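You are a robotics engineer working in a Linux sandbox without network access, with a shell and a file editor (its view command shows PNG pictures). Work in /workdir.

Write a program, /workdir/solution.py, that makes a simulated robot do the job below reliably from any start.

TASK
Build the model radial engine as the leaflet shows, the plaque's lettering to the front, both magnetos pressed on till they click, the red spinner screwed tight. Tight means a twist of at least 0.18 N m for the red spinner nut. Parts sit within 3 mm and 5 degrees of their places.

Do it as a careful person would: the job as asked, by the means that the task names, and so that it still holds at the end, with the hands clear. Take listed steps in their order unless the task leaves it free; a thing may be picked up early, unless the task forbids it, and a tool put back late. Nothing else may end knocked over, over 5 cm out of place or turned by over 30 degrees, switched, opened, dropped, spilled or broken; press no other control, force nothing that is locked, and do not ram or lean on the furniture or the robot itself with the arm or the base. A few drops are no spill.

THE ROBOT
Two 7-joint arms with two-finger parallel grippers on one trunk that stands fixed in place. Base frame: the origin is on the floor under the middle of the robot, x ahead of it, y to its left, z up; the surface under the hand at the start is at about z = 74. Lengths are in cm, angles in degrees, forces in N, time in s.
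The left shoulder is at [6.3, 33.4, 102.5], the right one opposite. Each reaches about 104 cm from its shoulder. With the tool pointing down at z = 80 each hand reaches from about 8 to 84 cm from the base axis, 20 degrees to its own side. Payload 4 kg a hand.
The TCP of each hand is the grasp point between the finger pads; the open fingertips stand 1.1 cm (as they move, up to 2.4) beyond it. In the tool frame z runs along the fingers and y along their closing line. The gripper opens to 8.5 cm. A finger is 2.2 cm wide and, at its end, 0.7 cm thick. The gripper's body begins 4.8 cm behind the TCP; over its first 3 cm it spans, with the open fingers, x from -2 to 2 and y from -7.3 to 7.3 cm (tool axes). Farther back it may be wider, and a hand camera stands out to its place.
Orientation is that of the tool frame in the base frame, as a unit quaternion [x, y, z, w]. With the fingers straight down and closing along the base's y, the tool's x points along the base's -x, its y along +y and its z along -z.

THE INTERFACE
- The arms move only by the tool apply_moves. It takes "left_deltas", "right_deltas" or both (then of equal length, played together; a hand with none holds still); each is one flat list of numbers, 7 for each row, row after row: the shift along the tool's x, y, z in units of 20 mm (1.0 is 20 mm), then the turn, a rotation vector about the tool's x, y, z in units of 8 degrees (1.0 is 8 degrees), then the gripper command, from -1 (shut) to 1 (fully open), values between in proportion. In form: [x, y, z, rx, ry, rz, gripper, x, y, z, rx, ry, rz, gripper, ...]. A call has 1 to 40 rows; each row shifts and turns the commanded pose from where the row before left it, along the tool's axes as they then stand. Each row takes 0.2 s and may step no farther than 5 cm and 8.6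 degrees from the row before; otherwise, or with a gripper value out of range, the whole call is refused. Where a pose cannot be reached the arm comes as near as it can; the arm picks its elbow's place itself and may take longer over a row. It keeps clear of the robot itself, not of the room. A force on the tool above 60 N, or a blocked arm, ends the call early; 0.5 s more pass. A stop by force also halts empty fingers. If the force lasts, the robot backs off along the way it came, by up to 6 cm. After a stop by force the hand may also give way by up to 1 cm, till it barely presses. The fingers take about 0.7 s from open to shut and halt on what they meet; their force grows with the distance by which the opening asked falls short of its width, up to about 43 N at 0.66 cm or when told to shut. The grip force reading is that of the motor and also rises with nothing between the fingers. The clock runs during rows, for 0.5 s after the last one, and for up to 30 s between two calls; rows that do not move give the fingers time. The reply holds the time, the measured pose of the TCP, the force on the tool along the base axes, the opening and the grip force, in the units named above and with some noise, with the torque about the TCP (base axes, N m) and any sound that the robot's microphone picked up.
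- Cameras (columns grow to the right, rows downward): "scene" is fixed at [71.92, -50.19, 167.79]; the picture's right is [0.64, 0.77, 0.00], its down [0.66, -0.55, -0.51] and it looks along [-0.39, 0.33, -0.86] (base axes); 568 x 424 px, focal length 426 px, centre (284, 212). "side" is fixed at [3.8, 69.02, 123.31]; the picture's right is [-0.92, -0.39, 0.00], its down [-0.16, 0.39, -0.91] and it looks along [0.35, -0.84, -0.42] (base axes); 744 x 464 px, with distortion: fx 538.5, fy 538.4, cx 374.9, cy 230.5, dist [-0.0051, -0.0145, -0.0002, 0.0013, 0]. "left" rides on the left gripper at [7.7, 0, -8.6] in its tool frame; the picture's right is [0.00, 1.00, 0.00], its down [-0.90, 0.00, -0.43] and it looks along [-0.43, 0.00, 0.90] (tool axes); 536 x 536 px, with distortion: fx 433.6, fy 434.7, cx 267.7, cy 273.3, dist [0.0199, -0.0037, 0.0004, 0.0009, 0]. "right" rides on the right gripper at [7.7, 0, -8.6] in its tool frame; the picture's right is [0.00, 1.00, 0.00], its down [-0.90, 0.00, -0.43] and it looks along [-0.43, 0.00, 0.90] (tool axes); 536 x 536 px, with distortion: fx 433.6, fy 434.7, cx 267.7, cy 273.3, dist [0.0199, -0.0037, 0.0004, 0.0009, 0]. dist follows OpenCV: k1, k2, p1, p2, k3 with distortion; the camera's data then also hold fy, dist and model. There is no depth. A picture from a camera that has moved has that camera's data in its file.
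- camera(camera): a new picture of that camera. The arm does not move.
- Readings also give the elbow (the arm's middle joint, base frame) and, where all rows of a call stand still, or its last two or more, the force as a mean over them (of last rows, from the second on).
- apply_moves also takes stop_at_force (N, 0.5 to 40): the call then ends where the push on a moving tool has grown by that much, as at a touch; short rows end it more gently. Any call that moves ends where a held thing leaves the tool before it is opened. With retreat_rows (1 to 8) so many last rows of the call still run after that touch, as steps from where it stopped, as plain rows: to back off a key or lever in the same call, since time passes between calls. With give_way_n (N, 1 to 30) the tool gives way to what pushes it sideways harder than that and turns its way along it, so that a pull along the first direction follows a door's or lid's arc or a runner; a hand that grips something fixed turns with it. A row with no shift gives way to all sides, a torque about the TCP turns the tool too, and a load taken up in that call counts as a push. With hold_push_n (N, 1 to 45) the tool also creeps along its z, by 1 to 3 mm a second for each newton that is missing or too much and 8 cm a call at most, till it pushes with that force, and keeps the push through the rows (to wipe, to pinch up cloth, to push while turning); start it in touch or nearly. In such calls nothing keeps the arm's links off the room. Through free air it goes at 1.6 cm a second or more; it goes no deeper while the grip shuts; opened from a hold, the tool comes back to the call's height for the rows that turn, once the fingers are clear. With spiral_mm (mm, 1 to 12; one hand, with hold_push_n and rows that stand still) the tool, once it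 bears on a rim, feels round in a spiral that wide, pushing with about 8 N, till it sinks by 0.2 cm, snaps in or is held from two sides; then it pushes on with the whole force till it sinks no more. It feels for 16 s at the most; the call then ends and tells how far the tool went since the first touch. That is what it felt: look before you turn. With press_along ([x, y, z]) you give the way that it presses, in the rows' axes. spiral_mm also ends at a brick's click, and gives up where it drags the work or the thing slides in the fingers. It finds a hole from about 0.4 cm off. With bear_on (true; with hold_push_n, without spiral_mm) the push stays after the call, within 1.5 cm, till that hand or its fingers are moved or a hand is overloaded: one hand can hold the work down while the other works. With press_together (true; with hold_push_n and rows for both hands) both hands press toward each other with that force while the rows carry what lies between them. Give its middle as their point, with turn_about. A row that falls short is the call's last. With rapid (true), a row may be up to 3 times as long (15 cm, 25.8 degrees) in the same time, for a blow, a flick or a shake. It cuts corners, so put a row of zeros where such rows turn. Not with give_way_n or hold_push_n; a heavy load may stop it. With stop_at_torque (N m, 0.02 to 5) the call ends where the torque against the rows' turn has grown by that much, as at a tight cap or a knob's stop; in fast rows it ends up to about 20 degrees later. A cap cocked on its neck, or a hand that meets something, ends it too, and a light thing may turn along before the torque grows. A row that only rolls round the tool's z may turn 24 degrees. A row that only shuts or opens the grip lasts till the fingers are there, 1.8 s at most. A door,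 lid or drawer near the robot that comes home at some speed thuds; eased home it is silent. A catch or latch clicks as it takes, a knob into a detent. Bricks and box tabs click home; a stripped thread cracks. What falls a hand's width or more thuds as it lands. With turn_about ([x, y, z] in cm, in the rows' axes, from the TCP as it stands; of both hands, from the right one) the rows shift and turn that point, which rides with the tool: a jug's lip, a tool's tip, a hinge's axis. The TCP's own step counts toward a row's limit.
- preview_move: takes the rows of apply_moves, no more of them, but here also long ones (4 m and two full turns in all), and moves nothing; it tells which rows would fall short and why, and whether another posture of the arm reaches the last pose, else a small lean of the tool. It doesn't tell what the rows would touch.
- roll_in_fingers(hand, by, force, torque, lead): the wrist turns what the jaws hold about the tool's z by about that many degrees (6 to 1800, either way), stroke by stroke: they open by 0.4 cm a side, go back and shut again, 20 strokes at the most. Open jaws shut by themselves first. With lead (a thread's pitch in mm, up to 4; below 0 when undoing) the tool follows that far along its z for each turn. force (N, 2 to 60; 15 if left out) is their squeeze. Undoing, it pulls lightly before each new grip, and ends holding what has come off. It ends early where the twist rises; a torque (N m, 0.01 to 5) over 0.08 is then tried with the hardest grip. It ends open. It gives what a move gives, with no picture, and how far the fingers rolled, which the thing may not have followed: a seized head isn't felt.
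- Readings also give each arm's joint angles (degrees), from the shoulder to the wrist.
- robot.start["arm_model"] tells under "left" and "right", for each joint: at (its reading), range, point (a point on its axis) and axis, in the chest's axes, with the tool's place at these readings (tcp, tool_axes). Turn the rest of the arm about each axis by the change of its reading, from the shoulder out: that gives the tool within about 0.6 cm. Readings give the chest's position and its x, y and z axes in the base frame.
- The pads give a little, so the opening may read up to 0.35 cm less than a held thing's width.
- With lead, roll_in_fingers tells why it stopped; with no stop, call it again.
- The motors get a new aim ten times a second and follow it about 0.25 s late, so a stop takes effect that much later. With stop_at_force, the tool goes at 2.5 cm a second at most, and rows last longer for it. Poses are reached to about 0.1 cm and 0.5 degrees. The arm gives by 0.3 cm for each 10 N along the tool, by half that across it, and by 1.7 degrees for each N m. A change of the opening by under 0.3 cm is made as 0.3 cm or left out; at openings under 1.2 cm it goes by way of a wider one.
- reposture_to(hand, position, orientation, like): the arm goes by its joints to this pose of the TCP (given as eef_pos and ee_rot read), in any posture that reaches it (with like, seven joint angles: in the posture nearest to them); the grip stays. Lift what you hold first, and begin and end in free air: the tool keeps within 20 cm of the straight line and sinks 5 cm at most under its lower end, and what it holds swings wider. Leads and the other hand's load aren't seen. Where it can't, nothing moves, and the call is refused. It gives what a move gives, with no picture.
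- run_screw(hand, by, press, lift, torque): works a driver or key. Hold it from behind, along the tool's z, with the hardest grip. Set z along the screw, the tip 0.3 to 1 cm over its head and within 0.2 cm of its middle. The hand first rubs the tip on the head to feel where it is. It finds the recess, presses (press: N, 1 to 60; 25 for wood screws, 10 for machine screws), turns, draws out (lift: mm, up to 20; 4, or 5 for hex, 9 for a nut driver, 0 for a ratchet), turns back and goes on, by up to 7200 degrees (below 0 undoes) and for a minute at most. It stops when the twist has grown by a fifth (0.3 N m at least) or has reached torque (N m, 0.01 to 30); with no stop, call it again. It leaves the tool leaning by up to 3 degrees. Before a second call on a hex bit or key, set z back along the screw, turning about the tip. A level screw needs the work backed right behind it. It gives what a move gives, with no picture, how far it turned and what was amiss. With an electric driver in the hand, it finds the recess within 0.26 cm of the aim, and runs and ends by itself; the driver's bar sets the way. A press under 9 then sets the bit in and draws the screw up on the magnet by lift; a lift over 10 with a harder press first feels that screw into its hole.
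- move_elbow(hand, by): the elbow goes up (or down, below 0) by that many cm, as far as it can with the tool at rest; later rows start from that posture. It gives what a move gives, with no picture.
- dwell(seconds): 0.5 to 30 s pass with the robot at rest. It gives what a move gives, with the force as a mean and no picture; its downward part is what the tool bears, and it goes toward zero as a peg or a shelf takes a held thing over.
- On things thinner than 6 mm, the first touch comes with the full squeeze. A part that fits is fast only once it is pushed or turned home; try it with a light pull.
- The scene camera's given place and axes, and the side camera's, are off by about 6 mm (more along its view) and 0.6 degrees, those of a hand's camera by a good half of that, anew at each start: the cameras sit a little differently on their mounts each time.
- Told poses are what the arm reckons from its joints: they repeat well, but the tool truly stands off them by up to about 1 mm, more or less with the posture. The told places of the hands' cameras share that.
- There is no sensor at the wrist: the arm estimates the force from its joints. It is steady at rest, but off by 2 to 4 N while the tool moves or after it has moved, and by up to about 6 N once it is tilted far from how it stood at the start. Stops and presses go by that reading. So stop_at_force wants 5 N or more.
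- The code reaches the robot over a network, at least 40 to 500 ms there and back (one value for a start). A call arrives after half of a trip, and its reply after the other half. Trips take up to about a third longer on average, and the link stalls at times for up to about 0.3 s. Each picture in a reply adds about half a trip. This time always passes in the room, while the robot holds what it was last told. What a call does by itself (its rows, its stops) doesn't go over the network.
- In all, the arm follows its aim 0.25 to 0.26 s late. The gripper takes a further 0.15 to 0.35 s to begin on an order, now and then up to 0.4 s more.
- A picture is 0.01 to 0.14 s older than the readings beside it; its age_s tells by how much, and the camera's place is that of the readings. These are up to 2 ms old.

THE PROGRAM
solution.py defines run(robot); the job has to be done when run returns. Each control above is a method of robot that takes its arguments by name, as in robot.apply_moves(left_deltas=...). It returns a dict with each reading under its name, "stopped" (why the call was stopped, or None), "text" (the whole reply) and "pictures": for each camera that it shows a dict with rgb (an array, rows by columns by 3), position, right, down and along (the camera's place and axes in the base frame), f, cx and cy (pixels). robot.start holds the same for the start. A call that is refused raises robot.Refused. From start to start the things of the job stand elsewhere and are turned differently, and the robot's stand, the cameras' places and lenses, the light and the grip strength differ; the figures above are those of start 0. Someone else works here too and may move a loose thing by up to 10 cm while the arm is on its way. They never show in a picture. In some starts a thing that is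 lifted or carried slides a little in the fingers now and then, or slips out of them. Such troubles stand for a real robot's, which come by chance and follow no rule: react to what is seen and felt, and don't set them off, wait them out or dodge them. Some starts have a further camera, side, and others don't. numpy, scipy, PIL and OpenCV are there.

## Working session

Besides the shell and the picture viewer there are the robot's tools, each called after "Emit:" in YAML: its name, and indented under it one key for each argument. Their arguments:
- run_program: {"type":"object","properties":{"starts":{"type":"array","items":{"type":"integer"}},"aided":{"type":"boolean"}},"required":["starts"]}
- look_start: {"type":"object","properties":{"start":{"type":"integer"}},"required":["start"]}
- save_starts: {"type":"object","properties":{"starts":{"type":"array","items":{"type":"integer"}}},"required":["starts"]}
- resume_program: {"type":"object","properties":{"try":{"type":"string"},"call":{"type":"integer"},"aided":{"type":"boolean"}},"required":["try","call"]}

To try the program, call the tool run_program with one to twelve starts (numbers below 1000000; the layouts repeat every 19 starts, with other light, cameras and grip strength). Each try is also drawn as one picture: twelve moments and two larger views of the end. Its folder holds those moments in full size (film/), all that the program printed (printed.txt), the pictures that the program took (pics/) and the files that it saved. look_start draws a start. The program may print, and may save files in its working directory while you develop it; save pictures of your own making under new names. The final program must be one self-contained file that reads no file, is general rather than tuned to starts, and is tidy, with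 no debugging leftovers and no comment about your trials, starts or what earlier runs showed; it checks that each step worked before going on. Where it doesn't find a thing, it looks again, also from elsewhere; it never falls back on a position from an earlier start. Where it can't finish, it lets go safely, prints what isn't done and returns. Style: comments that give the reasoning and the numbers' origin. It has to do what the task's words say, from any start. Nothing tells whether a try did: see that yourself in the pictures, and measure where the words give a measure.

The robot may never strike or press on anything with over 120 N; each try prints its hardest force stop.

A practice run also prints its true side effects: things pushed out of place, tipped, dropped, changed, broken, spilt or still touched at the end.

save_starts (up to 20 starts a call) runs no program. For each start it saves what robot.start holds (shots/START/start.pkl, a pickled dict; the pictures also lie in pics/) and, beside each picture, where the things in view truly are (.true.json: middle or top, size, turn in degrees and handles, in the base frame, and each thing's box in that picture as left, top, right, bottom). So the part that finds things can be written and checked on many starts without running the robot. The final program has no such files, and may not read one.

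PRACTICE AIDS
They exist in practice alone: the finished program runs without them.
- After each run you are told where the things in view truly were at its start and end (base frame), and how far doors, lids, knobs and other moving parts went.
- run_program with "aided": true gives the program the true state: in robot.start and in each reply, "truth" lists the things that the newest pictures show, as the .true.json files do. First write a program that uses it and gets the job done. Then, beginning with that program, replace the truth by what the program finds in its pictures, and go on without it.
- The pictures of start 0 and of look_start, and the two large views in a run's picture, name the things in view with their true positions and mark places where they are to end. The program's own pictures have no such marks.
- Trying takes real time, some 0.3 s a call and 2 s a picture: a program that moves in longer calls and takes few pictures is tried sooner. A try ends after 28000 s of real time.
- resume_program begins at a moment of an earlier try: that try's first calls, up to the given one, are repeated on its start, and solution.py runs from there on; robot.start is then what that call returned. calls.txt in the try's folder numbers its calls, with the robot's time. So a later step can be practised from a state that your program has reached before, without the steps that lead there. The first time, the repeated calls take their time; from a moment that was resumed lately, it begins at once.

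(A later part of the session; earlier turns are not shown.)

```bash
cd /workdir; sed -n 1,300p src/p70_job.py
```

```text
# ---------------------------------------------------------------------------
# The job
# ---------------------------------------------------------------------------

# How far above its seat a part first meets the engine; the others meet it at the shaft's tip.
ENTRIES = {"plaque": 0.7, "cylinder": 2.6, "magneto": 0.9}
CHAMFER = 0.55  # a part that has missed its opening may still get this far past its entry
THREAD_PITCH = 1.25  # mm, that of the 8 mm shaft
TIGHT = 0.3  # N m: well over the 0.18 asked for, and under the 0.45 at which the pads slip on the spinner


PLAIN = 0.022  # the plaque's back varies by 0.01 of its brightness, its lettered face by 0.05 or more


def nudges(name):
    """Where to feel for an opening that a part has missed, in its seat's frame. Openings take it from 0.15 cm off."""
    if name == "cylinder":
        return np.array([(0, 0, 0)] * 2 + [(x, y, 0) for x, y in ((0.15, 0), (-0.15, 0), (0.3, 0), (-0.3, 0), (0, 0.25), (0, -0.25))])
    step = 0.1 if name == "plaque" else 0.14
    return np.r_[np.zeros((2, 3)), step * flat(np.array([0, 180, 60, 240, 120, 300])), 2 * step * flat(np.arange(0, 360, 36))]


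def levelled(name, T):
    """The same pose of a round part with its x level, and of a plain washer with its higher face as the top."""
    if name in ("thrust collar", "hub plate") and T[2, 2] < 0:
        T = T @ turn(X * 180)
    return T @ turn(UP * (bearing(T[2]) - 90)) if name in ROUND else T


def in_place(name, T, home):
    """Within the task's 3 mm and 5 degrees, less a little for the error of measuring."""
    return apart(T, home) < 0.27 and (angle(T[:3, 2], UP) if name in ROUND else norm(rotvec(inv(home) @ T))) < 4.2


def lettering(T, side, views):
    """How strongly one face of the plaque is patterned, in the view that sees it best; None if none does."""
    face = apply(T, grid([0.15 * side], span(-2, 2, 0.04), span(1.0, 2.2, 0.1))).reshape(101, -1, 3)
    facing, view = max(((unit(view.camera[:3, 3] - T[:3, 3]) @ T[:3, 0] * side, view) for view in views), key=lambda pair: pair[0])
    if facing < 0.2:
        return None
    grey = sample(view.tone, view.project(face)[0]).mean(-1)
    return np.std(grey / ndimage.uniform_filter1d(grey + 1, 15, axis=0))


def follow_slide(part, view):
    """Correct the pose of a part that may have slid or swung between the pads."""
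    T, middle, down = part.T, part.middle, -part.T[:3, 2]
    if not view.shows(view.project(apply(view.tool, middle))[0]):
        return

    def best(guesses, slack, odds):
        return best_fit(part.shape, guesses, [view], slack, (9, 7, 5, 4, 3, 2, 2), held=True,
                        likely=lambda other: odds - 0.1 * apart(other, T) - 0.004 * norm(rotvec(other @ inv(T))))
    slid = [shifted(T, down * slide) for slide in span(-0.4, 1, 0.2)]
    swung = [pose(UP * 1.8) @ turn(Y * a) @ pose(-UP * 1.8) @ T for a in (-24, -17, -11, -6, 6, 11, 17, 24)]
    found = max(best(slid, (0.02, 0.02, 0.02, 0.2, 0.1, 0.5), 1), best(swung, (0.03, 0.02, 0.03, 0.2, 2, 0.5), 0.8), key=merit)
    if found.score < 0.8 * SURE:
        return
    # A picture places it to 0.2 mm across the line of sight, but only to 4 mm along it. So weigh
    # the picture against what is to be expected: that it stays within 0.5 mm, or slides down.
    moved, sight = apply(found.T, part.shape.middle) - middle, unit(middle - CAMERA[:3, 3])
    sunk = (moved - sight * (moved @ sight)) @ down > 0
    expected = 0.05 ** 2 * np.eye(3) + 0.25 ** 2 * np.outer(down, down) * sunk
    twist = rotvec(found.T @ inv(T))
    twist *= max(0, 1 - (5 / part.shape.radius / (norm(twist) + 1e-6)) ** 2)  # turns of under 1 mm at its rim are noise
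    expected += np.radians(norm(twist)) ** 2 * np.eye(3)
    moved = expected @ np.linalg.solve(expected + 0.02 ** 2 * np.eye(3) + 0.4 ** 2 * np.outer(sight, sight), moved)
    part.T = pose(middle + moved, rot(twist)) @ pose(-middle) @ T


class Job:
    def __init__(self, robot):
        self.robot = robot
        self.hands = [Hand(robot, side) for side in ("left", "right")]
        self.hand = self.hands[0]  # the one at work; the other is parked
        self.bench = None
        self.doing = None  # the plan for the part in the hand

    def use(self, hand):
        if hand is not self.hand:
            self.hand.park()
            self.hand = hand

    def nearest_hand(self, place):
        return min(self.hands, key=lambda hand: norm(hand.shoulder - place))

    # ----- Looking

    def look_at(self, place, distance, count=2):
        """Pictures from a quarter turn apart round a place, from farther off if the hand needs that for room."""
        hand, body = self.hand, np.r_[BODY, finger_points(8.5, 8.5)]
        twists = np.arange(count) * 90.0
        twists += np.clip(hand.sign * hand.joints[6] - twists.mean(), -145, 145 - twists[-1])
        twists = sorted(twists, reverse=bool(hand.sign * hand.joints[6] > twists.mean()))

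        def tool(twist):
            return hand.eased(viewpoint(place, distance, bearing(place - hand.shoulder) + 180 - twist))
        while min(thing.distance(apply(tool(twist), body) + UP * up).min() for thing in [self.bench.stand, *self.bench.fixtures]
                  for twist in span(twists[0], twists[-1], 15) for up in (0, 4, 8)) < 1.5:
            distance += 2.5
        hand.travel(tool(twists[0]), gap=8.5)
        views = [self.picture()]
        for twist in twists[1:]:
            hand.go(tool(twist))
            views.append(self.picture())
        return views

    def picture(self):
        """A picture from the hand at work. What it carries is measured in it, and then masked."""
        view, part = self.hand.picture(), self.hand.carried
        if part:
            hull = apply(view.tool, part.hull)
            if part.name != "plaque":  # the lines of its lettering would be taken for its edges
                follow_slide(part, *self.bench.unobstructed([view], hull[:, 2].max()))
            view.mask(hull, 4)
        return view

    def sweep(self, hand):
        """Pictures from 43 cm up of the hand's half of the bench."""
        self.use(hand)
        views = []
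        for x, y, slant in ((34, 39, 5), (60, 39, 22), (60, 12, 22), (34, 12, 5)):
            target = np.array([x, y * hand.sign, BENCH + 1])
            yaw = bearing(target - hand.shoulder) + 30 * hand.sign
            hand.travel(hand.eased(viewpoint(target, 43 / np.cos(np.radians(slant)), yaw, slant)))
            views.append(self.picture())
        return views

    def find_stand(self, views=None):
        """Roughly, from these pictures or from new ones."""
        stand, hand = self.bench.stand, self.hand
        for attempt in range(4):
            if views is None and attempt < 3 and stand.T is not None:
                yaw = bearing(stand.T[:3, 3] - hand.shoulder) + hand.sign * (40 + 60 * attempt)
                hand.travel(hand.eased(viewpoint(stand.T[:3, 3] + flat(yaw) * 11 * bool(hand.carried), 48, yaw, 15)))
                views = [self.picture()]
            elif views is None:
                views = [view for other in ([hand] if hand.carried else self.hands) for view in self.sweep(other)]
                self.use(hand)
            fits, views = self.bench.find_big("stand", stand.shape, views, 1), None
            if fits and fits[0].score > SURE:
                stand.T = fits[0].T
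                return
        raise Trouble("the stand is not to be seen")

    def calibrate(self, hand):
        """Fit the stand and the camera's mount together to four pictures from all round."""
        self.use(hand)
        stand = self.bench.stand
        for attempt in range(4):
            views, top = [], apply(stand.T, UP * 11)
            for around, slant, distance, aside in ((30, 30, 25, 4), (130, 15, 24, -4), (215, 0, 23, 4), (300, 25, 25, -4)):
                yaw = bearing(top - hand.shoulder) + hand.sign * (around + 7 * attempt)
                hand.travel(hand.eased(viewpoint(top + aside * flat(yaw + 90), distance + 3 * attempt, yaw, slant)))
                views.append(self.picture())
            hand.mount.error = np.eye(4)
            found = fit(STAND, stand.T, views, (1, 1, 0.03, 1e-3, 1e-3, 5), np.geomspace(45, 1.8, 24), calibrate=True)
            if min(fit(STAND, found.T, [view], FIXED, [2]).score for view in views) > SURE:
                stand.T = found.T
                return
            hand.mount.error = np.eye(4)
            self.find_stand()
        raise Trouble("the %s camera could not be calibrated" % hand.side)

    def survey(self):
        """Find the stand, calibrate both cameras on it, then find the boards and the parts."""
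        left, right = self.hands
        right.park()
        views = self.sweep(left) + self.sweep(right)
        for hand in self.hands:
            hand.mount.white = bench_colour([view for view in views if view.mount is hand.mount])
        self.bench = bench = Bench(front_edge(views))
        self.find_stand(views)
        self.calibrate(right)
        self.calibrate(left)
        for found in bench.find_big("board", SHAPES["board"], views, 3):
            if found.score > SURE and all(apart(found.T, board.T) > 20 for board in bench.boards):
                bench.boards.append(Thing("board", found.T))
        if not bench.boards:
            raise Trouble("the kit is not to be seen")
        for board in sorted(bench.boards, key=lambda board: board.T[1, 3]):
            self.use(self.nearest_hand(board.middle))
            views += self.look_at(board.middle, 33, 4)
        bench.find_fixtures(views)
        bench.find_missing(views, 2)
        bench.fixtures += [Thing("rails", thing.T, RAILS) for thing in bench.loose if thing.name == "plaque"]

    def look_around(self, place):
        """Look for missing parts within about 20 cm of a place."""
        self.use(self.nearest_hand(place))
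        views = self.look_at(np.array([*place[:2], BENCH]), 36, 4)
        self.bench.find_missing(views, 6)
        return views

    def hunt(self, name):
        """Look for a part over the boards and the stand, then all over the bench."""
        bench, views = self.bench, []
        self.check_stand()
        for area in [bench.stand, *bench.boards, None]:
            if area:
                views += self.look_around(area.T[:3, 3])
            else:
                bench.find_missing(views + [view for hand in self.hands for view in self.sweep(hand)], 20)
            if not bench.missing(name):
                return
        raise Trouble("it is not to be seen")

    def lose(self, thing):
        self.bench.loose.remove(thing)
        self.bench.phantoms.append(thing.middle)
        raise Lost("it is no longer where it was", thing.middle)

    def examine(self, thing):
        """Measure a part and its neighbours from close by."""
        bench = self.bench
        hard_to_see = thing.name == "plaque" or bench.under_engine(thing)
        views = bench.unobstructed(self.look_at(thing.middle, 19, 4 if hard_to_see else 2), thing.hull[:, 2].max())
        found = bench.identify(thing.name, apply(thing.T, CLUES[thing.name][1]), views, thing)
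        if found.score < SURE:
            self.lose(thing)
        thing.T = levelled(thing.name, found.T)
        if thing.tilt < 14:
            axis = thing.T[:3, 2]
            righted = [shifted(turned(thing.T, swing(axis, UP)), (axis - UP) * k * thing.shape.half[2]) for k in range(3)]
            upright = best_fit(thing.shape, righted, views, (1, 1, 0.3, 1e-3, 1e-3, 20))
            if upright.score > (0.8 if thing.tilt < 6 else 0.93) * found.score:
                thing.T = upright.T
        if thing.name == "plaque":
            front, back = (lettering(thing.T, side, views) or PLAIN for side in (1, -1))
            thing.T = thing.T @ turn(UP * 180 * (back > front))
            for rails in bench.fixtures:
                rails.T = thing.T if apart(rails.T, thing.T) < 1 else rails.T
        for other in bench.loose:
            seeing = bench.seeing(other.middle, 2, views)
            if other is not thing and len(seeing) > 1:
                found = best_fit(other.shape, [other.T], seeing)
                if found.score > 1.3 * SURE:
                    other.T = found.T
        return views

    def overview(self, yaw):
        """A picture with the camera nearly over the shaft, in which the fingers hide little of the stand."""
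        place = self.bench.stand.T[:3, 3] + 4.5 * flat(yaw)
        self.hand.travel(self.hand.raised(pose(place, attitude(yaw))))
        return self.picture()

    def measure_stand(self, views):
        """Tells whether the stand is still about where it was."""
        stand = self.bench.stand

        def fitted(T):
            return fit(stand.shape, T, views, (1, 1, 0.02, 1e-3, 1e-3, 5), (12, 9, 6, 4, 3, 2, 2))
        found = fitted(stand.T)
        if found.score < 1.5 * SURE:
            found = max([found, *(fitted(shifted(stand.T, 1.2 * flat(a))) for a in range(0, 360, 45))], key=merit)
        if found.score > 1.25 * SURE:
            stand.T = found.T
        return found.score > 1.25 * SURE

    def check_stand(self):
        """See whether the stand has been moved, and if so where to."""
        for _ in range(3):
            if self.measure_stand([self.overview(bearing(self.bench.stand.T[:3, 3]))]):
                return
            self.find_stand()

    def propeller_twist(self, view):
        """How far the fitted propeller has turned: a glance at this picture, and if that leaves a doubt a proper look."""
        def measured(views, angles):
            home = self.bench.stand.T @ SEATS["propeller"][0]
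            found = best_fit(SHAPES["propeller"], [turned(home, UP * a) for a in angles], views, (0.02, 0.02, 0.02, 0.01, 0.01, 10))
            return rotvec(inv(home) @ found.T)[2], found.score > 0.8 * SURE
        twist, seen = measured([view], range(-8, 9, 4))
        if abs(twist) > 2.5 or not seen:
            twist, seen = measured(self.look_at(apply(self.bench.stand.T, UP * 16), 25), range(-90, 90, 4))
        return twist * seen

    # ----- Handling

    def plan(self, things):
        """Fit one of the things; failing that, put one of them, or a thing that hems it in, somewhere handier."""
        bench, hands = self.bench, self.hands
        plans = itertools.chain(
            (plan_fitting(bench, hands, thing) for thing in things),
            (plan_setting_down(bench, hands, thing) for thing in things),
            (plan_setting_down(bench, hands, other, thing) for thing in things for other in bench.loose
             if other is not thing and other.distance(thing.hull).min() < 3))
        return next(filter(None, plans), None)

    def pick(self, plan, views):
        hand, thing, self.doing = self.hand, plan.thing, plan

        def tool():
            return thing.T @ plan.spin @ inv(plan.held)
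        thing.tried.append(tool())
        hand.travel(shifted(tool(), UP * 3 + plan.aside), shifted(tool(), UP * 3), gap=opening(plan.width))
        # It may have been moved while the hand was on its way.
        view = self.bench.unobstructed([self.picture()], thing.hull[:, 2].max())[0]
```

```bash
cd /workdir; sed -n 301,600p src/p70_job.py; cat src/log.py; cat /tmp/e.py
```

```text
        found = fit(thing.shape, thing.T, [view], (0.1, 0.1, 0.02, 1, 1, 2))
        if found.score < 0.6 * SURE * thing.shape.crispness and found.size > 25:
            self.lose(thing)
        thing.T = fit(thing.shape, thing.T, [view, view] + views, (0.1, 0.1, 0.005, 0.1, 0.1, 2)).T
        if hand.feel(shifted(tool(), UP * 2.7), tool(), step=0.4) and apart(hand.T, tool()) > 0.25:
            raise Trouble("a finger landed on something")
        hand.command = -1.0
        hand.play(hand.still(4))
        if not -min(0.4, plan.width / 2) < hand.gap - plan.width < 0.18:
            raise Trouble("the fingers shut to %.1f cm" % hand.gap)
        held = inv(hand.T) @ thing.T @ plan.spin
        held[1, 3] = plan.held[1, 3]  # the pads centre it
        way = way_in(self.bench, thing, hand.T, plan.width) or [UP * 3, UP * 3 + plan.aside]
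        self.bench.loose.remove(thing)
        hand.carried, hand.load = Thing(thing.name, held), hand.gap
        hand.go(*(shifted(hand.T, step) for step in [UP * 0.5, *way]), step=1.6)

    def let_go(self):
        hand = self.hand
        hand.open_to(opening(hand.gap))
        hand.go(shifted(hand.T, UP * 3), step=1)

    def set_down(self, goal):
        hand, part = self.hand, self.hand.carried
        hand.travel(shifted(goal, UP * 3) @ inv(part.T))
        self.picture()
        hand.feel(shifted(goal, UP) @ inv(part.T), shifted(goal, -UP * 0.1) @ inv(part.T), step=0.3)
        self.bench.loose.append(Thing(part.name, hand.T @ part.T))
        self.let_go()

    def bring(self):
        """Carry the part over the stand and measure that. Returns the part's goal in the stand's frame, and the picture."""
        bench, part = self.bench, self.hand.carried
        for _ in range(4):
            goal = inv(bench.stand.T) @ self.doing.goal
            view = self.overview(yaw_and_lean(self.doing.goal @ inv(part.T))[0])
            if self.measure_stand([view]):
                self.doing = self.doing._replace(goal=bench.stand.T @ goal)
                return goal, view
            self.find_stand()
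            plan = redirect(bench, self.doing, seat_goals(bench, part.name))
            if not plan:
                raise Trouble("the stand has been moved, and this grip no longer suits it")
            self.doing = plan
        raise Trouble("the stand cannot be measured")

    def insert(self):
        """Lower the carried part onto its seat, feeling for the opening. Returns its goal in the stand's frame."""
        hand, part, stand = self.hand, self.hand.carried, self.bench.stand
        entry = ENTRIES.get(part.name, SHAFT_TOP - self.doing.seat[2, 3])

        def tool(height, twist=0):
            return stand.T @ goal @ pose(nudge + UP * height, rot(UP * twist)) @ inv(part.T)

        def height():
            return (hand.T @ part.T - stand.T @ goal)[2, 3]

        def lower(rim, aside=np.eye(4)):
            """Slowly past this height, so that a miss is a light touch. Returns the height reached."""
            hand.feel(tool(height()) @ aside, tool(rim + 0.45) @ aside)
            hand.feel(tool(max(rim - 0.8, -0.1)) @ aside, step=0.07, force=TOUCH - 1)
            return height()

        def gone_in():
            # The spinner sinks just 0.28 cm before its thread bears, and a slide in the fingers can hide
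            # the 0.7 cm of the plaque or the 0.9 of a magneto. So compare these with a sure miss.
            if part.name == "spinner" or misses and entry < 1:
                rim = lower(entry, pose([0.33, 0.38, 0]))
                hand.go(shifted(hand.T, UP))
                return lower(rim) < rim - (0.15 if part.name == "spinner" else 0.35)
            rim = entry - 1.5 * (part.name == "front cover")  # which is hollow that deep
            if lower(rim) < rim - CHAMFER and part.name == "cylinder":
                self.picture()  # caught on the rim, it may swing in the fingers before the arm feels it
            return height() < rim - CHAMFER and angle((hand.T @ part.T)[:3, 2], UP) < 6

        def came_to_rest():
            for twist in (0, 2.5, -2.5, 5, -5, 8, -8):
                if twist:  # the cover's holes have missed the studs
                    hand.go(tool(height() + 0.2), tool(height() + 0.2, twist))
                if height() > 0.6:
                    hand.feel(tool(0.5, twist), step=0.25)
                touched = hand.feel(tool(-0.7, twist), step=0.1)
                if height() < 0.7 or part.name != "front cover":
                    return touched
            raise Trouble("it does not go over the studs")
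        misses = 0
        for nudge in nudges(part.name):
            if misses % 4 == 0:
                goal, overview = self.bring()
                hand.travel(tool(entry + 1.2))
            self.measure_stand([self.picture(), overview])
            if angle(part.T[:3, 2], self.doing.held[:3, 2]) > 9:
                raise Trouble("it has swung in the fingers")
            if not gone_in():
                misses += 1
            elif part.name not in ("magneto", "spinner") and not came_to_rest():
                misses = 0  # nothing bears it: the stand has been moved
            elif part.name == "cylinder" and height() > 0.7:
                raise Trouble("it binds in its slot")  # whereas a part that binds on the shaft slides home once it is let go
            else:
                return goal
            hand.go(shifted(hand.T, UP * max(1.2, entry + 0.6 - height())), step=1)
        raise Trouble("it does not go in")

    def press_home(self):
        """A magneto snaps onto its stud at about 10 N; push fits take up to 24 N."""
        for force in (12, 24):
            self.hand.feel(shifted(self.hand.T, -UP * 1.5), step=0.1, force=force)
            if "snap" in self.hand.heard:
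                return
        raise Trouble("it does not click")

    def straighten_propeller(self, twist):
        """Fingers that close round a blade, where it is widest, turn it to their middle from 20 degrees off."""
        hand = self.hand
        for aim in span(twist, 0, 20)[1:]:
            hub = self.bench.stand.T @ SEATS["propeller"][0] @ turn(UP * aim)
            tools = [pose([0, y, 1.2], attitude(yaw)) for y in (-6.5, 6.5) for yaw in (-90, 90)]
            hand.travel(hand.eased(min((hub @ tool for tool in tools), key=hand.strain)), gap=8.5)
            hand.close_slowly(2.3)
            hand.open_to(4)

    def screw(self, seat):
        """Run the spinner down its thread until the wrist feels the full twist, and see that it is home."""
        hand, shape, stand = self.hand, self.hand.carried.shape, self.bench.stand
        above = (hand.T @ hand.carried.T - stand.T @ seat)[2, 3]
        grip, torque, tight = shifted(hand.T, -stand.T[:3, 3]), TIGHT, False
        hand.carried = None
        for _ in range(12):
            way = -1 if tight else 1  # back it off if it is tight too soon, or on a crooked propeller
            reply = hand.read(self.robot.roll_in_fingers(
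                hand=hand.side, by=240 + 600 * way, force=15, lead=way * THREAD_PITCH, torque=torque))
            hand.command, tight = hand.gap / 4.25 - 1, way > 0 and "rose to the torque" in reply["text"]
            home, view = stand.T @ seat, self.picture()
            guesses = [shifted(home, UP * z) for z in (above, max(above - 0.29 * way, 0))]
            above = (best_fit(shape, guesses, [view], (0.02, 0.02, 0.5, 0.01, 0.01, 0.01), (4, 3, 2, 2)).T - home)[2, 3]
            twist = self.propeller_twist(view)
            if tight and above < 0.25 and abs(twist) < 4:
                hand.go(shifted(hand.T, UP * 4), step=1)
                return
            if not tight and abs(twist) > 2.5:
                self.straighten_propeller(twist)
            if not tight and above < 0.05:
                torque = 0.8 * TIGHT  # weak fingers may slip before they feel the full twist
            # The fingertips follow the thread by up to 0.36 cm in one go; on the hub plate they would drag the propeller.
            grip[2, 3] = seat[2, 3] + fingertip(2.8) + max(above, 0.25) + 0.4
            if apart(hand.T, view.tool) > 1:
                self.check_stand()
                hand.travel(shifted(grip, stand.T[:3, 3]), gap=4.2)
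            hand.go(shifted(grip, stand.T[:3, 3]))
        raise Trouble("it does not come tight")

    def fit_on(self):
        hand, name = self.hand, self.hand.carried.name
        hand.heard = ""
        goal = self.insert()
        if name == "magneto":
            self.press_home()
        if name == "spinner":
            self.screw(goal)
        else:
            self.let_go()
            self.check_seated(name, goal)
        self.bench.fill(name, self.doing.seat)

    def check_seated(self, name, seat):
        """A glance from where the hand is; if that leaves a doubt, a proper look from three sides."""
        bench = self.bench
        part = Thing(name, bench.stand.T @ seat)
        top = part.hull[:, 2].max()
        if name != "plaque":  # which one picture cannot tell from its groove
            found = best_fit(part.shape, [part.T], bench.unobstructed([self.picture()], top), (0.3, 0.3, 1e-3, 0.5, 0.5, 5))
            if found.score > SURE and apart(found.T, part.T) < 0.13 and in_place(name, found.T, part.T):
                return
        views = self.look_at(part.middle, 20, 3)
        self.measure_stand(views)
        home, views = bench.stand.T @ seat, bench.unobstructed(views, top)
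        at_home = best_fit(part.shape, [home], views, (0.05, 0.05, 0.05, 0.3, 0.3, 0.3), (3, 2, 2)).score
        guesses = [shifted(home, UP * z) for z in span(0, 3, 0.4)] + [turned(home, UP * a) for a in (-12, -6, 6, 12)]
        found = best_fit(part.shape, guesses, views, (0.5, 0.5, 1, 5, 5, 20))
        # It was felt to go home, so it takes a clearly better fit elsewhere to undo it.
        if found.score > max(SURE, 1.4 * at_home) and not in_place(name, found.T, home):
            bench.loose.append(Thing(name, found.T))
            raise Trouble("it is not down on its seat")
        if max(at_home, found.score * in_place(name, found.T, home)) < 0.55 * SURE:
            raise Lost("it has fallen off", part.middle)

    def step(self, name):
        """One move toward fitting a part of this kind."""
        bench = self.bench
        things = sorted((thing for thing in bench.loose[::-1] if thing.name == name), key=lambda thing: thing.tilt // 40)
        if not things:
            return self.hunt(name)
        # One that lies under the engine, or may really do so, comes first: each further part would hem it in more.
        urgent = [thing for thing in things if thing.doubtful or bench.under_engine(thing)]
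        plan = self.plan(urgent) or self.plan(things)
        thing = plan.thing if plan else things[0]
        self.use(plan.hand if plan else self.nearest_hand(thing.middle))
        views = self.examine(thing)
        plan = self.plan([thing] if thing.name == name else things)
        if not plan:
            thing.tried.clear()
            raise Trouble("no way to grip it")
        if plan.hand is self.hand and plan.thing is thing:
            self.pick(plan, views)
            self.set_down(plan.goal) if plan.seat is None else self.fit_on()

    def recover(self):
        """Get the hand clear and empty: what it still holds is set down on a free spot."""
        hand, bench = self.hand, self.bench
        if not hand.carried:
            hand.open_to(opening(hand.gap))
        hand.feel(hand.raised(hand.T), force=20)
        if hand.carried:
            thing = self.doing.thing
            goals = spot_goals(bench, thing, free_spots(bench, self.hands, thing), rests([0]))
            plan = redirect(bench, self.doing._replace(held=hand.carried.T), goals) or redirect(bench, self.doing, goals)
            self.set_down(plan.goal if plan else thing.T @ self.doing.spin)

    def fit_one(self, name):
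        """Step on, and mend what goes wrong, until one more part of this kind is on its seat."""
        empty, troubles, trouble = len(self.bench.seats[name]), collections.Counter(), None
        for _ in range(16):
            try:
                if trouble:
                    self.recover()
                    self.check_stand()
                if isinstance(trouble, Lost):
                    self.look_around(trouble.place)
                    if self.bench.missing(name):
                        self.hunt(name)
                trouble = None
                self.step(name)
            except Trouble as new:
                print("%s: %s" % (name, new))
                trouble = new
                troubles[str(new)] += 1
            if len(self.bench.seats[name]) < empty:
                return
            if troubles["it is not to be seen"] > 1 or troubles["no way to grip it"] > 3:
                break
        raise Trouble("the %s could not be fitted" % name)

    def build(self):
        self.survey()
        for name, seats in SEATS.items():
            for _ in seats:
                self.fit_one(name)


def run(robot):
    job = Job(robot)
    try:
        job.build()
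        print("The engine is built.")
    except (Trouble, robot.Refused) as trouble:
        seats = job.bench.seats if job.bench else SEATS
        print("Stopped: %s. Not fitted: %s." % (trouble, ", ".join("%d %s" % (len(seats[n]), n) for n in seats if seats[n])))
        with contextlib.suppress(Trouble, robot.Refused):
            job.recover()
    with contextlib.suppress(Trouble, robot.Refused):
        job.hand.park()


# ======== development logging (not part of the final program) ========
import json, pickle, time, os, sys, traceback
np.set_printoptions(precision=2, suppress=True, linewidth=200)
NAMES={'engine cylinder':'cylinder','brass plaque':'plaque','wooden propeller':'propeller'}
def d6(A,B):
    D=inv(A)@B; return np.r_[D[:3,3],rotvec(D)]
class Spy:
    def __init__(s,robot): s.r=robot; s.start=robot.start; s.Refused=robot.Refused; s.n=0; s.t=0; s.truth=None; s.f=open('trace.txt','w'); s.t0=time.time(); s.wait=0; s.pics=[]; s.by=collections.Counter()
    def say(s,*a): print('%d %.0fs'%(s.n,s.t),*a,file=s.f,flush=True)
    def __getattr__(s,name):
        def call(**k):
            t0=time.time()
            try: r=getattr(s.r,name)(**k)
            except s.Refused as e: s.say('REFUSED',name,e); raise
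            s.wait+=time.time()-t0; s.by[name]+=round(time.time()-t0,1)
            s.n+=1; s.t=r.get('time_s',s.t); s.truth=r.get('truth') or s.truth
            x=' | '.join(l for l in r['text'].split('\n') if l and not 'allow a turn' in l and not l.startswith(('left_','right_','chest','time_s','truth')))
            if name!='camera' and (x or name!='apply_moves'): s.say('  <',name,x.replace('; the commanded pose now lies on the row\'s line, as far along as the tool got','').replace('the force on the tool changed by as much as was asked','force')[:260])
            return r
        return call
def watch(spy,job):
    G=globals(); say=spy.say
    def wrapfit(name):
        f=G[name]
        def g(shape,T,views,*a,**k):
            r=f(shape,T,views,*a,**k); who=sys._getframe(1).f_code.co_name
            if who in ('best','fitted','pick','check_seated','screw','calibrate','examine','measured') and not (who=='examine' and not a):
                T0=T if name=='fit' else T[0]
                say('   ',who,'%.2f/%d'%(r.score,r.size),np.r_[(r.T-T0)[:3,3],rotvec(r.T@inv(T0))] if who=='best' else d6(T0,r.T))
            return r
        G[name]=g
    wrapfit('fit'); wrapfit('best_fit')
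    def after(cls,name,fn,before=None):
        f=getattr(cls,name)
        def g(self,*a,**k):
            if before: before(self,*a)
            r=f(self,*a,**k)
            if fn: fn(self,r,*a)
            return r
        setattr(cls,name,g)
    def pic(h,v):
        who=[sys._getframe(i).f_code.co_name for i in (3,4)]
        spy.pics.append(dict(n=spy.n,tag=who[0]+'/'+who[1],side=h.side,T=h.T.tolist(),gap=h.gap,truth=spy.truth,carried=h.carried and (h.carried.name,h.carried.T.tolist()),
            stand=job.bench.stand.T.tolist() if job.bench and job.bench.stand.T is not None else None)); json.dump(spy.pics,open('log.json','w'))
        say('  pic',len(spy.pics)-1,who[0])
    after(Hand,'picture',pic)
    def feel(h,r,*p):
        who=sys._getframe(2).f_code.co_name
        if r or who!='travel': say('    feel',who,r,'left',(h.T-p[-1])[:3,3],'F',h.force,'gap',h.gap)
    after(Hand,'feel',feel)
    def trav(h,r,*p):
        if apart(h.T,p[-1])>.3 or norm(rotvec(inv(h.T)@p[-1]))>1.5: say('SHORT travel',d6(p[-1],h.T),h.joints)
    after(Hand,'travel',trav)
    def th(t): return '%s %s tilt %d'%(t.name,t.middle,t.tilt)
    def plan(j,p,things):
        if not p: return things and say('NO PLAN',[th(t) for t in things])
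        a=p.thing.T@p.spin@inv(p.held); b=p.goal@inv(p.held)
        say(' plan',th(p.thing),'%s c%.1f w%.1f lean %d>%d'%(p.hand.side,p.cost,p.width,np.sign(a[2,0])*angle(a[:3,2],-UP),np.sign(b[2,0])*angle(b[:3,2],-UP)),'held',p.held[:3,3],'aside' if norm(p.aside) else '',
            'RELAY '+th(Thing(p.thing.name,p.goal)) if p.seat is None else 'seat %s'%p.seat[:2,3])
    after(Job,'plan',plan)
    def ident(b,r,name,place,views,but=None):
        if but: say('    identify %.2f/%d'%(r.score,r.size),apply(r.T,but.shape.middle)-but.middle,'tilt %d'%angle(r.T[:3,2],UP),'h %.2f'%b.height(but.shape,r.T))
    after(Bench,'identify',ident)
    def miss(b,r,*a): say(' found',' ; '.join(n+' '+' '.join('%.2f'%f.score for f in sorted(v,key=merit,reverse=True)[:len(b.seats[n])+1]) for n,v in b.debug.items() if v))
    after(Bench,'find_missing',miss)
    after(Bench,'find_big',lambda b,r,name,*a:say(' big',name,['%.2f %s'%(f.score,f.T[:2,3]) for f in r]))
    after(Job,'calibrate',lambda j,r,h:say(' mount',h.side,d6(np.eye(4),h.mount.error),j.bench.stand.T[:3,3]))
    f=G['lettering']; G['lettering']=lambda *a:(say('    lettering',f(*a)),f(*a))[1]
    after(Job,'propeller_twist',lambda j,r,v:say('    twist %.1f'%r))
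    after(Hand,'close_slowly',lambda h,r,g:say('    closed',h.gap,h.force))
    after(Bench,'find_fixtures',lambda b,r,v:say(' fixtures',[(t.name,t.T[:2,3]-[b.front,0]) for t in b.fixtures]))
    if FAULT:
        a=FAULT[int(abs(spy.start['left_eef_pos'][0])*100)%len(FAULT)]; print('injected twist',a)
        sg=G['seat_goals']; G['seat_goals']=lambda b,n:[(g@turn(UP*a*(n=='propeller')),c,s) for g,c,s in sg(b,n)]
    fs=G['follow_slide']
    def slide(part,view):
        T,m=part.T,part.middle; fs(part,view); say('      slid',part.middle-m,rotvec(part.T@inv(T)))
    G['follow_slide']=slide
    def save(j,name):
        b=j.bench; say('STEP',name,'real %d wait %d'%(time.time()-spy.t0,spy.wait))
        pickle.dump(dict(n=spy.n,front=b.front,stand=b.stand.T,boards=[t.T for t in b.boards],fix=[(t.name,t.T) for t in b.fixtures],loose=[(t.name,t.T) for t in b.loose],
            seats={n:[i for i,s in enumerate(SEATS[n]) if any(s is x for x in v)] for n,v in b.seats.items()},hand=j.hands.index(j.hand),
            mounts=[(h.mount.error,h.mount.offsets,h.mount.white,h.command) for h in j.hands]),open('state_%d.pkl'%spy.n,'wb'))
    after(Job,'step',None,save)
def restore(job,st):
    job.bench=b=Bench(st['front']); b.stand.T=st['stand']; b.boards=[Thing('board',T) for T in st['boards']]; b.fixtures=[Thing(n,T,SHAPES.get(n,RAILS)) for n,T in (f if len(f)==2 else ('rails' if f[2,3]>74.3 else 'tub',f) for f in st['fix'])]
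    b.loose=[Thing(*t) for t in st['loose']]; job.hand=job.hands[st['hand']]
    for h,m in zip(job.hands,st['mounts']): h.mount.error,h.mount.offsets,h.mount.white,h.command=m
    for n in SEATS:
        for i,s in enumerate(SEATS[n]):
            if i not in st['seats'][n]: b.fill(n,s)
RESUME=None
FAULT=(0,12,0,-5)
_run=run
def run(robot):
    spy=Spy(robot); init=Job.__init__
    def start(job,r):
        init(job,r); watch(spy,job)
        if RESUME:
            st=pickle.loads(RESUME); restore(job,st); spy.n=st['n']; job.survey=lambda:None
    Job.__init__=start
    import builtins
    globals()['print']=lambda *a,**k:(builtins.print(*a,**k) if k else (builtins.print(spy.n,*a),spy.say('PRINT',*a)))
    try: _run(spy)
    except Exception: print(traceback.format_exc()[-900:])
    spy.say('END real %d wait %d'%(time.time()-spy.t0,spy.wait),{k:int(v) for k,v in spy.by.items()},len(spy.pics),'rss',__import__('resource').getrusage(0).ru_maxrss//1000)
import glob
def sub(p,a,b):
    p='/workdir/src/'+p; p=glob.glob(p+'*')[0]; s=open(p).read(); assert s.count(a)==1,(p,a,s.count(a)); open(p,'w').write(s.replace(a,b))
def between(p,a,b,new):
    p='/workdir/src/'+p; p=glob.glob(p+'*')[0]; s=open(p).read(); i=s.index(a); j=s.index(b,i) if b else len(s); open(p,'w').write(s[:i]+new+s[j:])
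```

```bash
cd /workdir; python3 --version; python3 -m black --version; python3 -m pycodestyle --version; python3 -m pyflakes --version; cat src/p[0-9]*.py | awk '{l=length($0); if(l>120)a++; if(l>130)b++; if(l>140)c++} END{print NR,a,b,c}'; grep -n '.\{121,\}' src/p[0-9]*.py | cut -d: -f1 | uniq -c; cat /tmp/end.py; cat /tmp/t.sh /tmp/s.sh; du -sh runs; df -h /workdir | tail -1
```

```text
Python 3.13.15
1919 51 16 3
      2 src/p10_geo.py
      8 src/p20_parts.py
      1 src/p30_view.py
     11 src/p40_find.py
      3 src/p50_hand.py
     10 src/p60_plan.py
     16 src/p70_job.py
exec(open('/workdir/src/dev.py').read())
ims=[]
for r in sorted(glob.glob('/workdir/runs/%s_*'%sys.argv[1])):
    F=sorted(glob.glob(r+'/pics/*.png'),key=lambda f:int(f.split('/')[-1].split('_')[0]))
    im=cv2.imread(F[-1])[:,:,::-1].copy()[90:490,68:468].copy(); cv2.putText(im,r.split('_')[-1],(3,16),0,.6,(255,255,0),2); ims.append(im)
sheet(ims,4,'/workdir/v/a.png')
#!/bin/bash
# usage: t.sh run from to
awk -v a=$2 -v b=$3 '$1>=a && $1<=b' /workdir/runs/$1/trace.txt | grep -v -e 'reposture_to $' -e 'pic [0-9]* look_at' -e ' examine ' -e '^[0-9]* [0-9]*s     pick ' | sed -e 's/  */ /g' -e 's/\[ /[/g' -e 's/-0\. /0 /g' -e 's/ 0\. / 0 /g' -e 's/measure_//' -e 's/apply_moves //' -e 's/^\([0-9]*\) [0-9]*s/\1/' | cut -c1-${4:-150}
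#!/bin/bash
# short story of a run
/tmp/t.sh $1 ${2:-0} ${3:-9999} 170 | grep -e ' plan ' -e 'feel lower True' -e 'came_to_rest True' -e PRINT -e ' check_seated [0-9]' -e ' found' -e identify -e 'NO PLAN' -e SHORT -e REFUSED -e heard -e 'pick True' | awk '{ if ($2=="plan") { if (prev=="identify") print } else if ($2!="identify" || substr($3,1,4)<0.33) print; prev=$2 }' | sed -e 's/ F \[.*//' -e 's/feel //' -e 's/True left//' -e 's/check_seated/chk/' | cut -c1-${4:-120}
2.2G	runs
/dev/vda        252G  3.8G   78G   5% /
python3.13: No module named black
python3.13: No module named pycodestyle
python3.13: No module named pyflakes
```

```bash
cd /workdir; grep -n '.\{121,\}' src/p[0-9]*.py | cut -c5-
```

```text
p10_geo.py:172:            self.bevels = np.r_[self.bevels, np.c_[flat(a) * here[0] + UP * here[1], faces[0], faces[1], [(0, 1, 0)] * len(a)]]
p10_geo.py:181:                self.bevels = np.r_[self.bevels, np.c_[points, [[*np.diag(a)[a == b].ravel(), bevel, *weights]] * len(points)]]
p20_parts.py:24:    return [grid([-wide - m, wide + m], [side * (gap / 2 - m), side * (gap / 2 + thick + m)], [tip - high, tip - low + m])
p20_parts.py:25:            for side in (-1, 1) for wide, thick, low, high in ((1.1, 0.7, 0, 3.8), (1.1, 1.35, 0.7, 4), (1.4, 3.1, 4, 5.5))]
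p20_parts.py:179:    dome = [(1.353, 0.91), (1.321, 1.4), (1.231, 1.85), (1.09, 2.25), (0.887, 2.6), (0.627, 2.9), (0.389, 3.1), (0.05, 3.2)]
p20_parts.py:191:    stations = [(1.4, 0.71, 0.32), (3.2, 0.75, 0.5), (6.5, 1.14, 0.54), (10.5, 0.97, 0.25), (11.8, 0.68, 0.2), (12.5, 0.15, 0)]
p20_parts.py:218:          "plaque": plaque_shape(), "cylinder": cylinder_shape(), "cam gear": gear_shape(), "front cover": cover_shape(),
p20_parts.py:233:        ([-2, 2], [-6.3, 6.3], [-9.5, -6]), ([-2, 2], [-5.3, 5.3], [-6, -4.75]), ([-5.4, -2.7], [-1.6, 1.6], [-12, -8.3]),
p20_parts.py:234:        ([6.3, 9.5], [-1.4, 1.4], [-11.5, -8.4]), ([3.5, 6.5], [-0.5, 0.5], [-12, -10.4]), ([3.5, 7.8], [-4.5, 4.5], [-16.5, -14.2]))]
p20_parts.py:242:    return np.concatenate([box_points(corners, 0.55) for corners in finger_boxes(wide)] + [tips[tips[:, 2] > fingertip(shut) - 0.8]])
p30_view.py:80:        """Pixels of base-frame points (OpenCV's lens model, in complex numbers), and the points in the camera's frame."""
p40_find.py:84:            edges = np.stack([cv2.GaussianBlur(sample(e, uv) / np.float32(255), (0, 0), radius / step * 0.7) for e in view.edges(1)])
p40_find.py:104:            T = pose([*place[:2], ground - ((shape.hull - middle) @ way[2]).min()], rot(UP * yaw) @ way) @ pose(-np.array(middle))
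p40_find.py:111:                score = score + maps.take(slide + view.index(uv) + direction * maps[0].size, mode="clip") @ weight / (weight.sum() + 5) / 255
p40_find.py:189:        return np.min([thing.distance(points) for thing in [self.stand, *self.fixtures, *self.loose] if thing is not but], axis=0)
p40_find.py:194:        return points[..., 0] - corners[:, 0].max(), points[..., 1] - corners[:, 1].max(), corners[:, 1].min() - points[..., 1]
p40_find.py:200:        return sorted((view for view in views if view.shows(view.project(place)[0], min(radius * view.focal[0] / distance(view), 90))),
p40_find.py:210:                fits.append(best_fit(shape, guesses(name, shape, near, seeing, [BENCH])[:8], seeing, LEVEL, (12, 9, 7, 5, 4, 3, 2, 2)))
p40_find.py:238:        self.find_fixture("leaflet", places[(np.abs(behind - 7) < 6) & (np.abs(left - right) < 36)], span(-18, 18, 2), views)
p40_find.py:267:            return (places[..., 0] > self.front) & (behind < stray) & (np.maximum(left, right) < stray + 6) & (self.room(places) > 0.6)
p40_find.py:268:        views = [view.without(thing.hull for thing in self.loose + self.fixtures if thing.name != "rails") for view in self.unobstructed(views)]
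p40_find.py:275:                if CLUES[name][0] != "steel" and sum(found.score > 1.5 * SURE for found in fits) > missing - (missing == 1):
p50_hand.py:70:        return wrist, self.shoulder + along * line + np.sqrt(self.upper ** 2 - along ** 2) * unit(UP - line * line[..., 2:])
p50_hand.py:146:        if abs(self.joints[2]) > 30 or self.arm(over)[1][2] - self.reply[self.side + "_elbow"][2] > 1.5 or apart(self.T, over) > 1:
p50_hand.py:151:                    hand=self.side, position=over[:3, 3].tolist(), orientation=Rotation.from_matrix(over[:3, :3]).as_quat().tolist(),
p60_plan.py:50:            corners = [(-1.06, 0.04), (1.06, 0.04)] * (name == "plaque" and axis is Y)  # all that it offers when it lies flat
p60_plan.py:53:                if SHAPES[name].distance_at(held, pads).min() > -0.02:  # on the edge of a wider place a pad has one point of contact
p60_plan.py:68:    cost[possible] = hand.strain(tools[possible]) + ((lean / 55) ** 4 + 3 * tools[..., 2, 1] ** 2 + 0.08 * across)[possible]
p60_plan.py:95:    load = np.r_[apply(tool, np.r_[finger_points(width, opening(width)), BODY]), thing.hull, apply(thing.T, thing.shape.edges[:, :3])]
p60_plan.py:100:    for share, height, veer in itertools.product((1, 0.7, 0.4) * bool(norm(inward) > 4), heights, (0, 25, -25, 50, -50)):
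p60_plan.py:102:        way = [UP * height + shift * f for f in span(0, 1, 1 / norm(shift))[1:]] + [UP * z + shift for z in span(height, 20, 2)]
p60_plan.py:134:            cost, checked[end, g, k] = crowding(bench, places[end][k] @ inv(helds[g]), widths[g], thing, helds[g], (0,) if end else (0, 4, 8))
p60_plan.py:140:            return Plan(totals[g], hand, thing, turns[choice[0][2]], helds[g], widths[g], checked[choice[0]], goal, seat)
p60_plan.py:154:    return cheapest(plan_move(bench, hand, thing, seat_goals(bench, thing.name), thing.name == "spinner") for hand in hands)
p60_plan.py:168:    cost[(np.ptp(bench.ground(rim), axis=1) > 0) | (room < 0.5) | (bench.room(places + UP * 0.6, thing) < radius * 0.7)] = np.inf
p70_job.py:20:        return np.array([(0, 0, 0)] * 2 + [(x, y, 0) for x, y in ((0.15, 0), (-0.15, 0), (0.3, 0), (-0.3, 0), (0, 0.25), (0, -0.25))])
p70_job.py:22:    return np.r_[np.zeros((2, 3)), step * flat(np.array([0, 180, 60, 240, 120, 300])), 2 * step * flat(np.arange(0, 360, 36))]
p70_job.py:40:    facing, view = max(((unit(view.camera[:3, 3] - T[:3, 3]) @ T[:3, 0] * side, view) for view in views), key=lambda pair: pair[0])
p70_job.py:58:    found = max(best(slid, (0.02, 0.02, 0.02, 0.2, 0.1, 0.5), 1), best(swung, (0.03, 0.02, 0.03, 0.2, 2, 0.5), 0.8), key=merit)
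p70_job.py:100:        while min(thing.distance(apply(tool(twist), body) + UP * up).min() for thing in [self.bench.stand, *self.bench.fixtures]
p70_job.py:154:            for around, slant, distance, aside in ((30, 30, 25, 4), (130, 15, 24, -4), (215, 0, 23, 4), (300, 25, 25, -4)):
p70_job.py:226:            righted = [shifted(turned(thing.T, swing(axis, UP)), (axis - UP) * k * thing.shape.half[2]) for k in range(3)]
p70_job.py:270:        """How far the fitted propeller has turned: a glance at this picture, and if that leaves a doubt a proper look."""
p70_job.py:273:            found = best_fit(SHAPES["propeller"], [turned(home, UP * a) for a in angles], views, (0.02, 0.02, 0.02, 0.01, 0.01, 10))
p70_job.py:332:        """Carry the part over the stand and measure that. Returns the part's goal in the stand's frame, and the picture."""
p70_job.py:399:                raise Trouble("it binds in its slot")  # whereas a part that binds on the shaft slides home once it is let go
p70_job.py:445:            # The fingertips follow the thread by up to 0.36 cm in one go; on the hub plate they would drag the propeller.
p70_job.py:472:            found = best_fit(part.shape, [part.T], bench.unobstructed([self.picture()], top), (0.3, 0.3, 1e-3, 0.5, 0.5, 5))
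p70_job.py:491:        things = sorted((thing for thing in bench.loose[::-1] if thing.name == name), key=lambda thing: thing.tilt // 40)
p70_job.py:517:            plan = redirect(bench, self.doing._replace(held=hand.carried.T), goals) or redirect(bench, self.doing, goals)
p70_job.py:558:        print("Stopped: %s. Not fitted: %s." % (trouble, ", ".join("%d %s" % (len(seats[n]), n) for n in seats if seats[n])))
```

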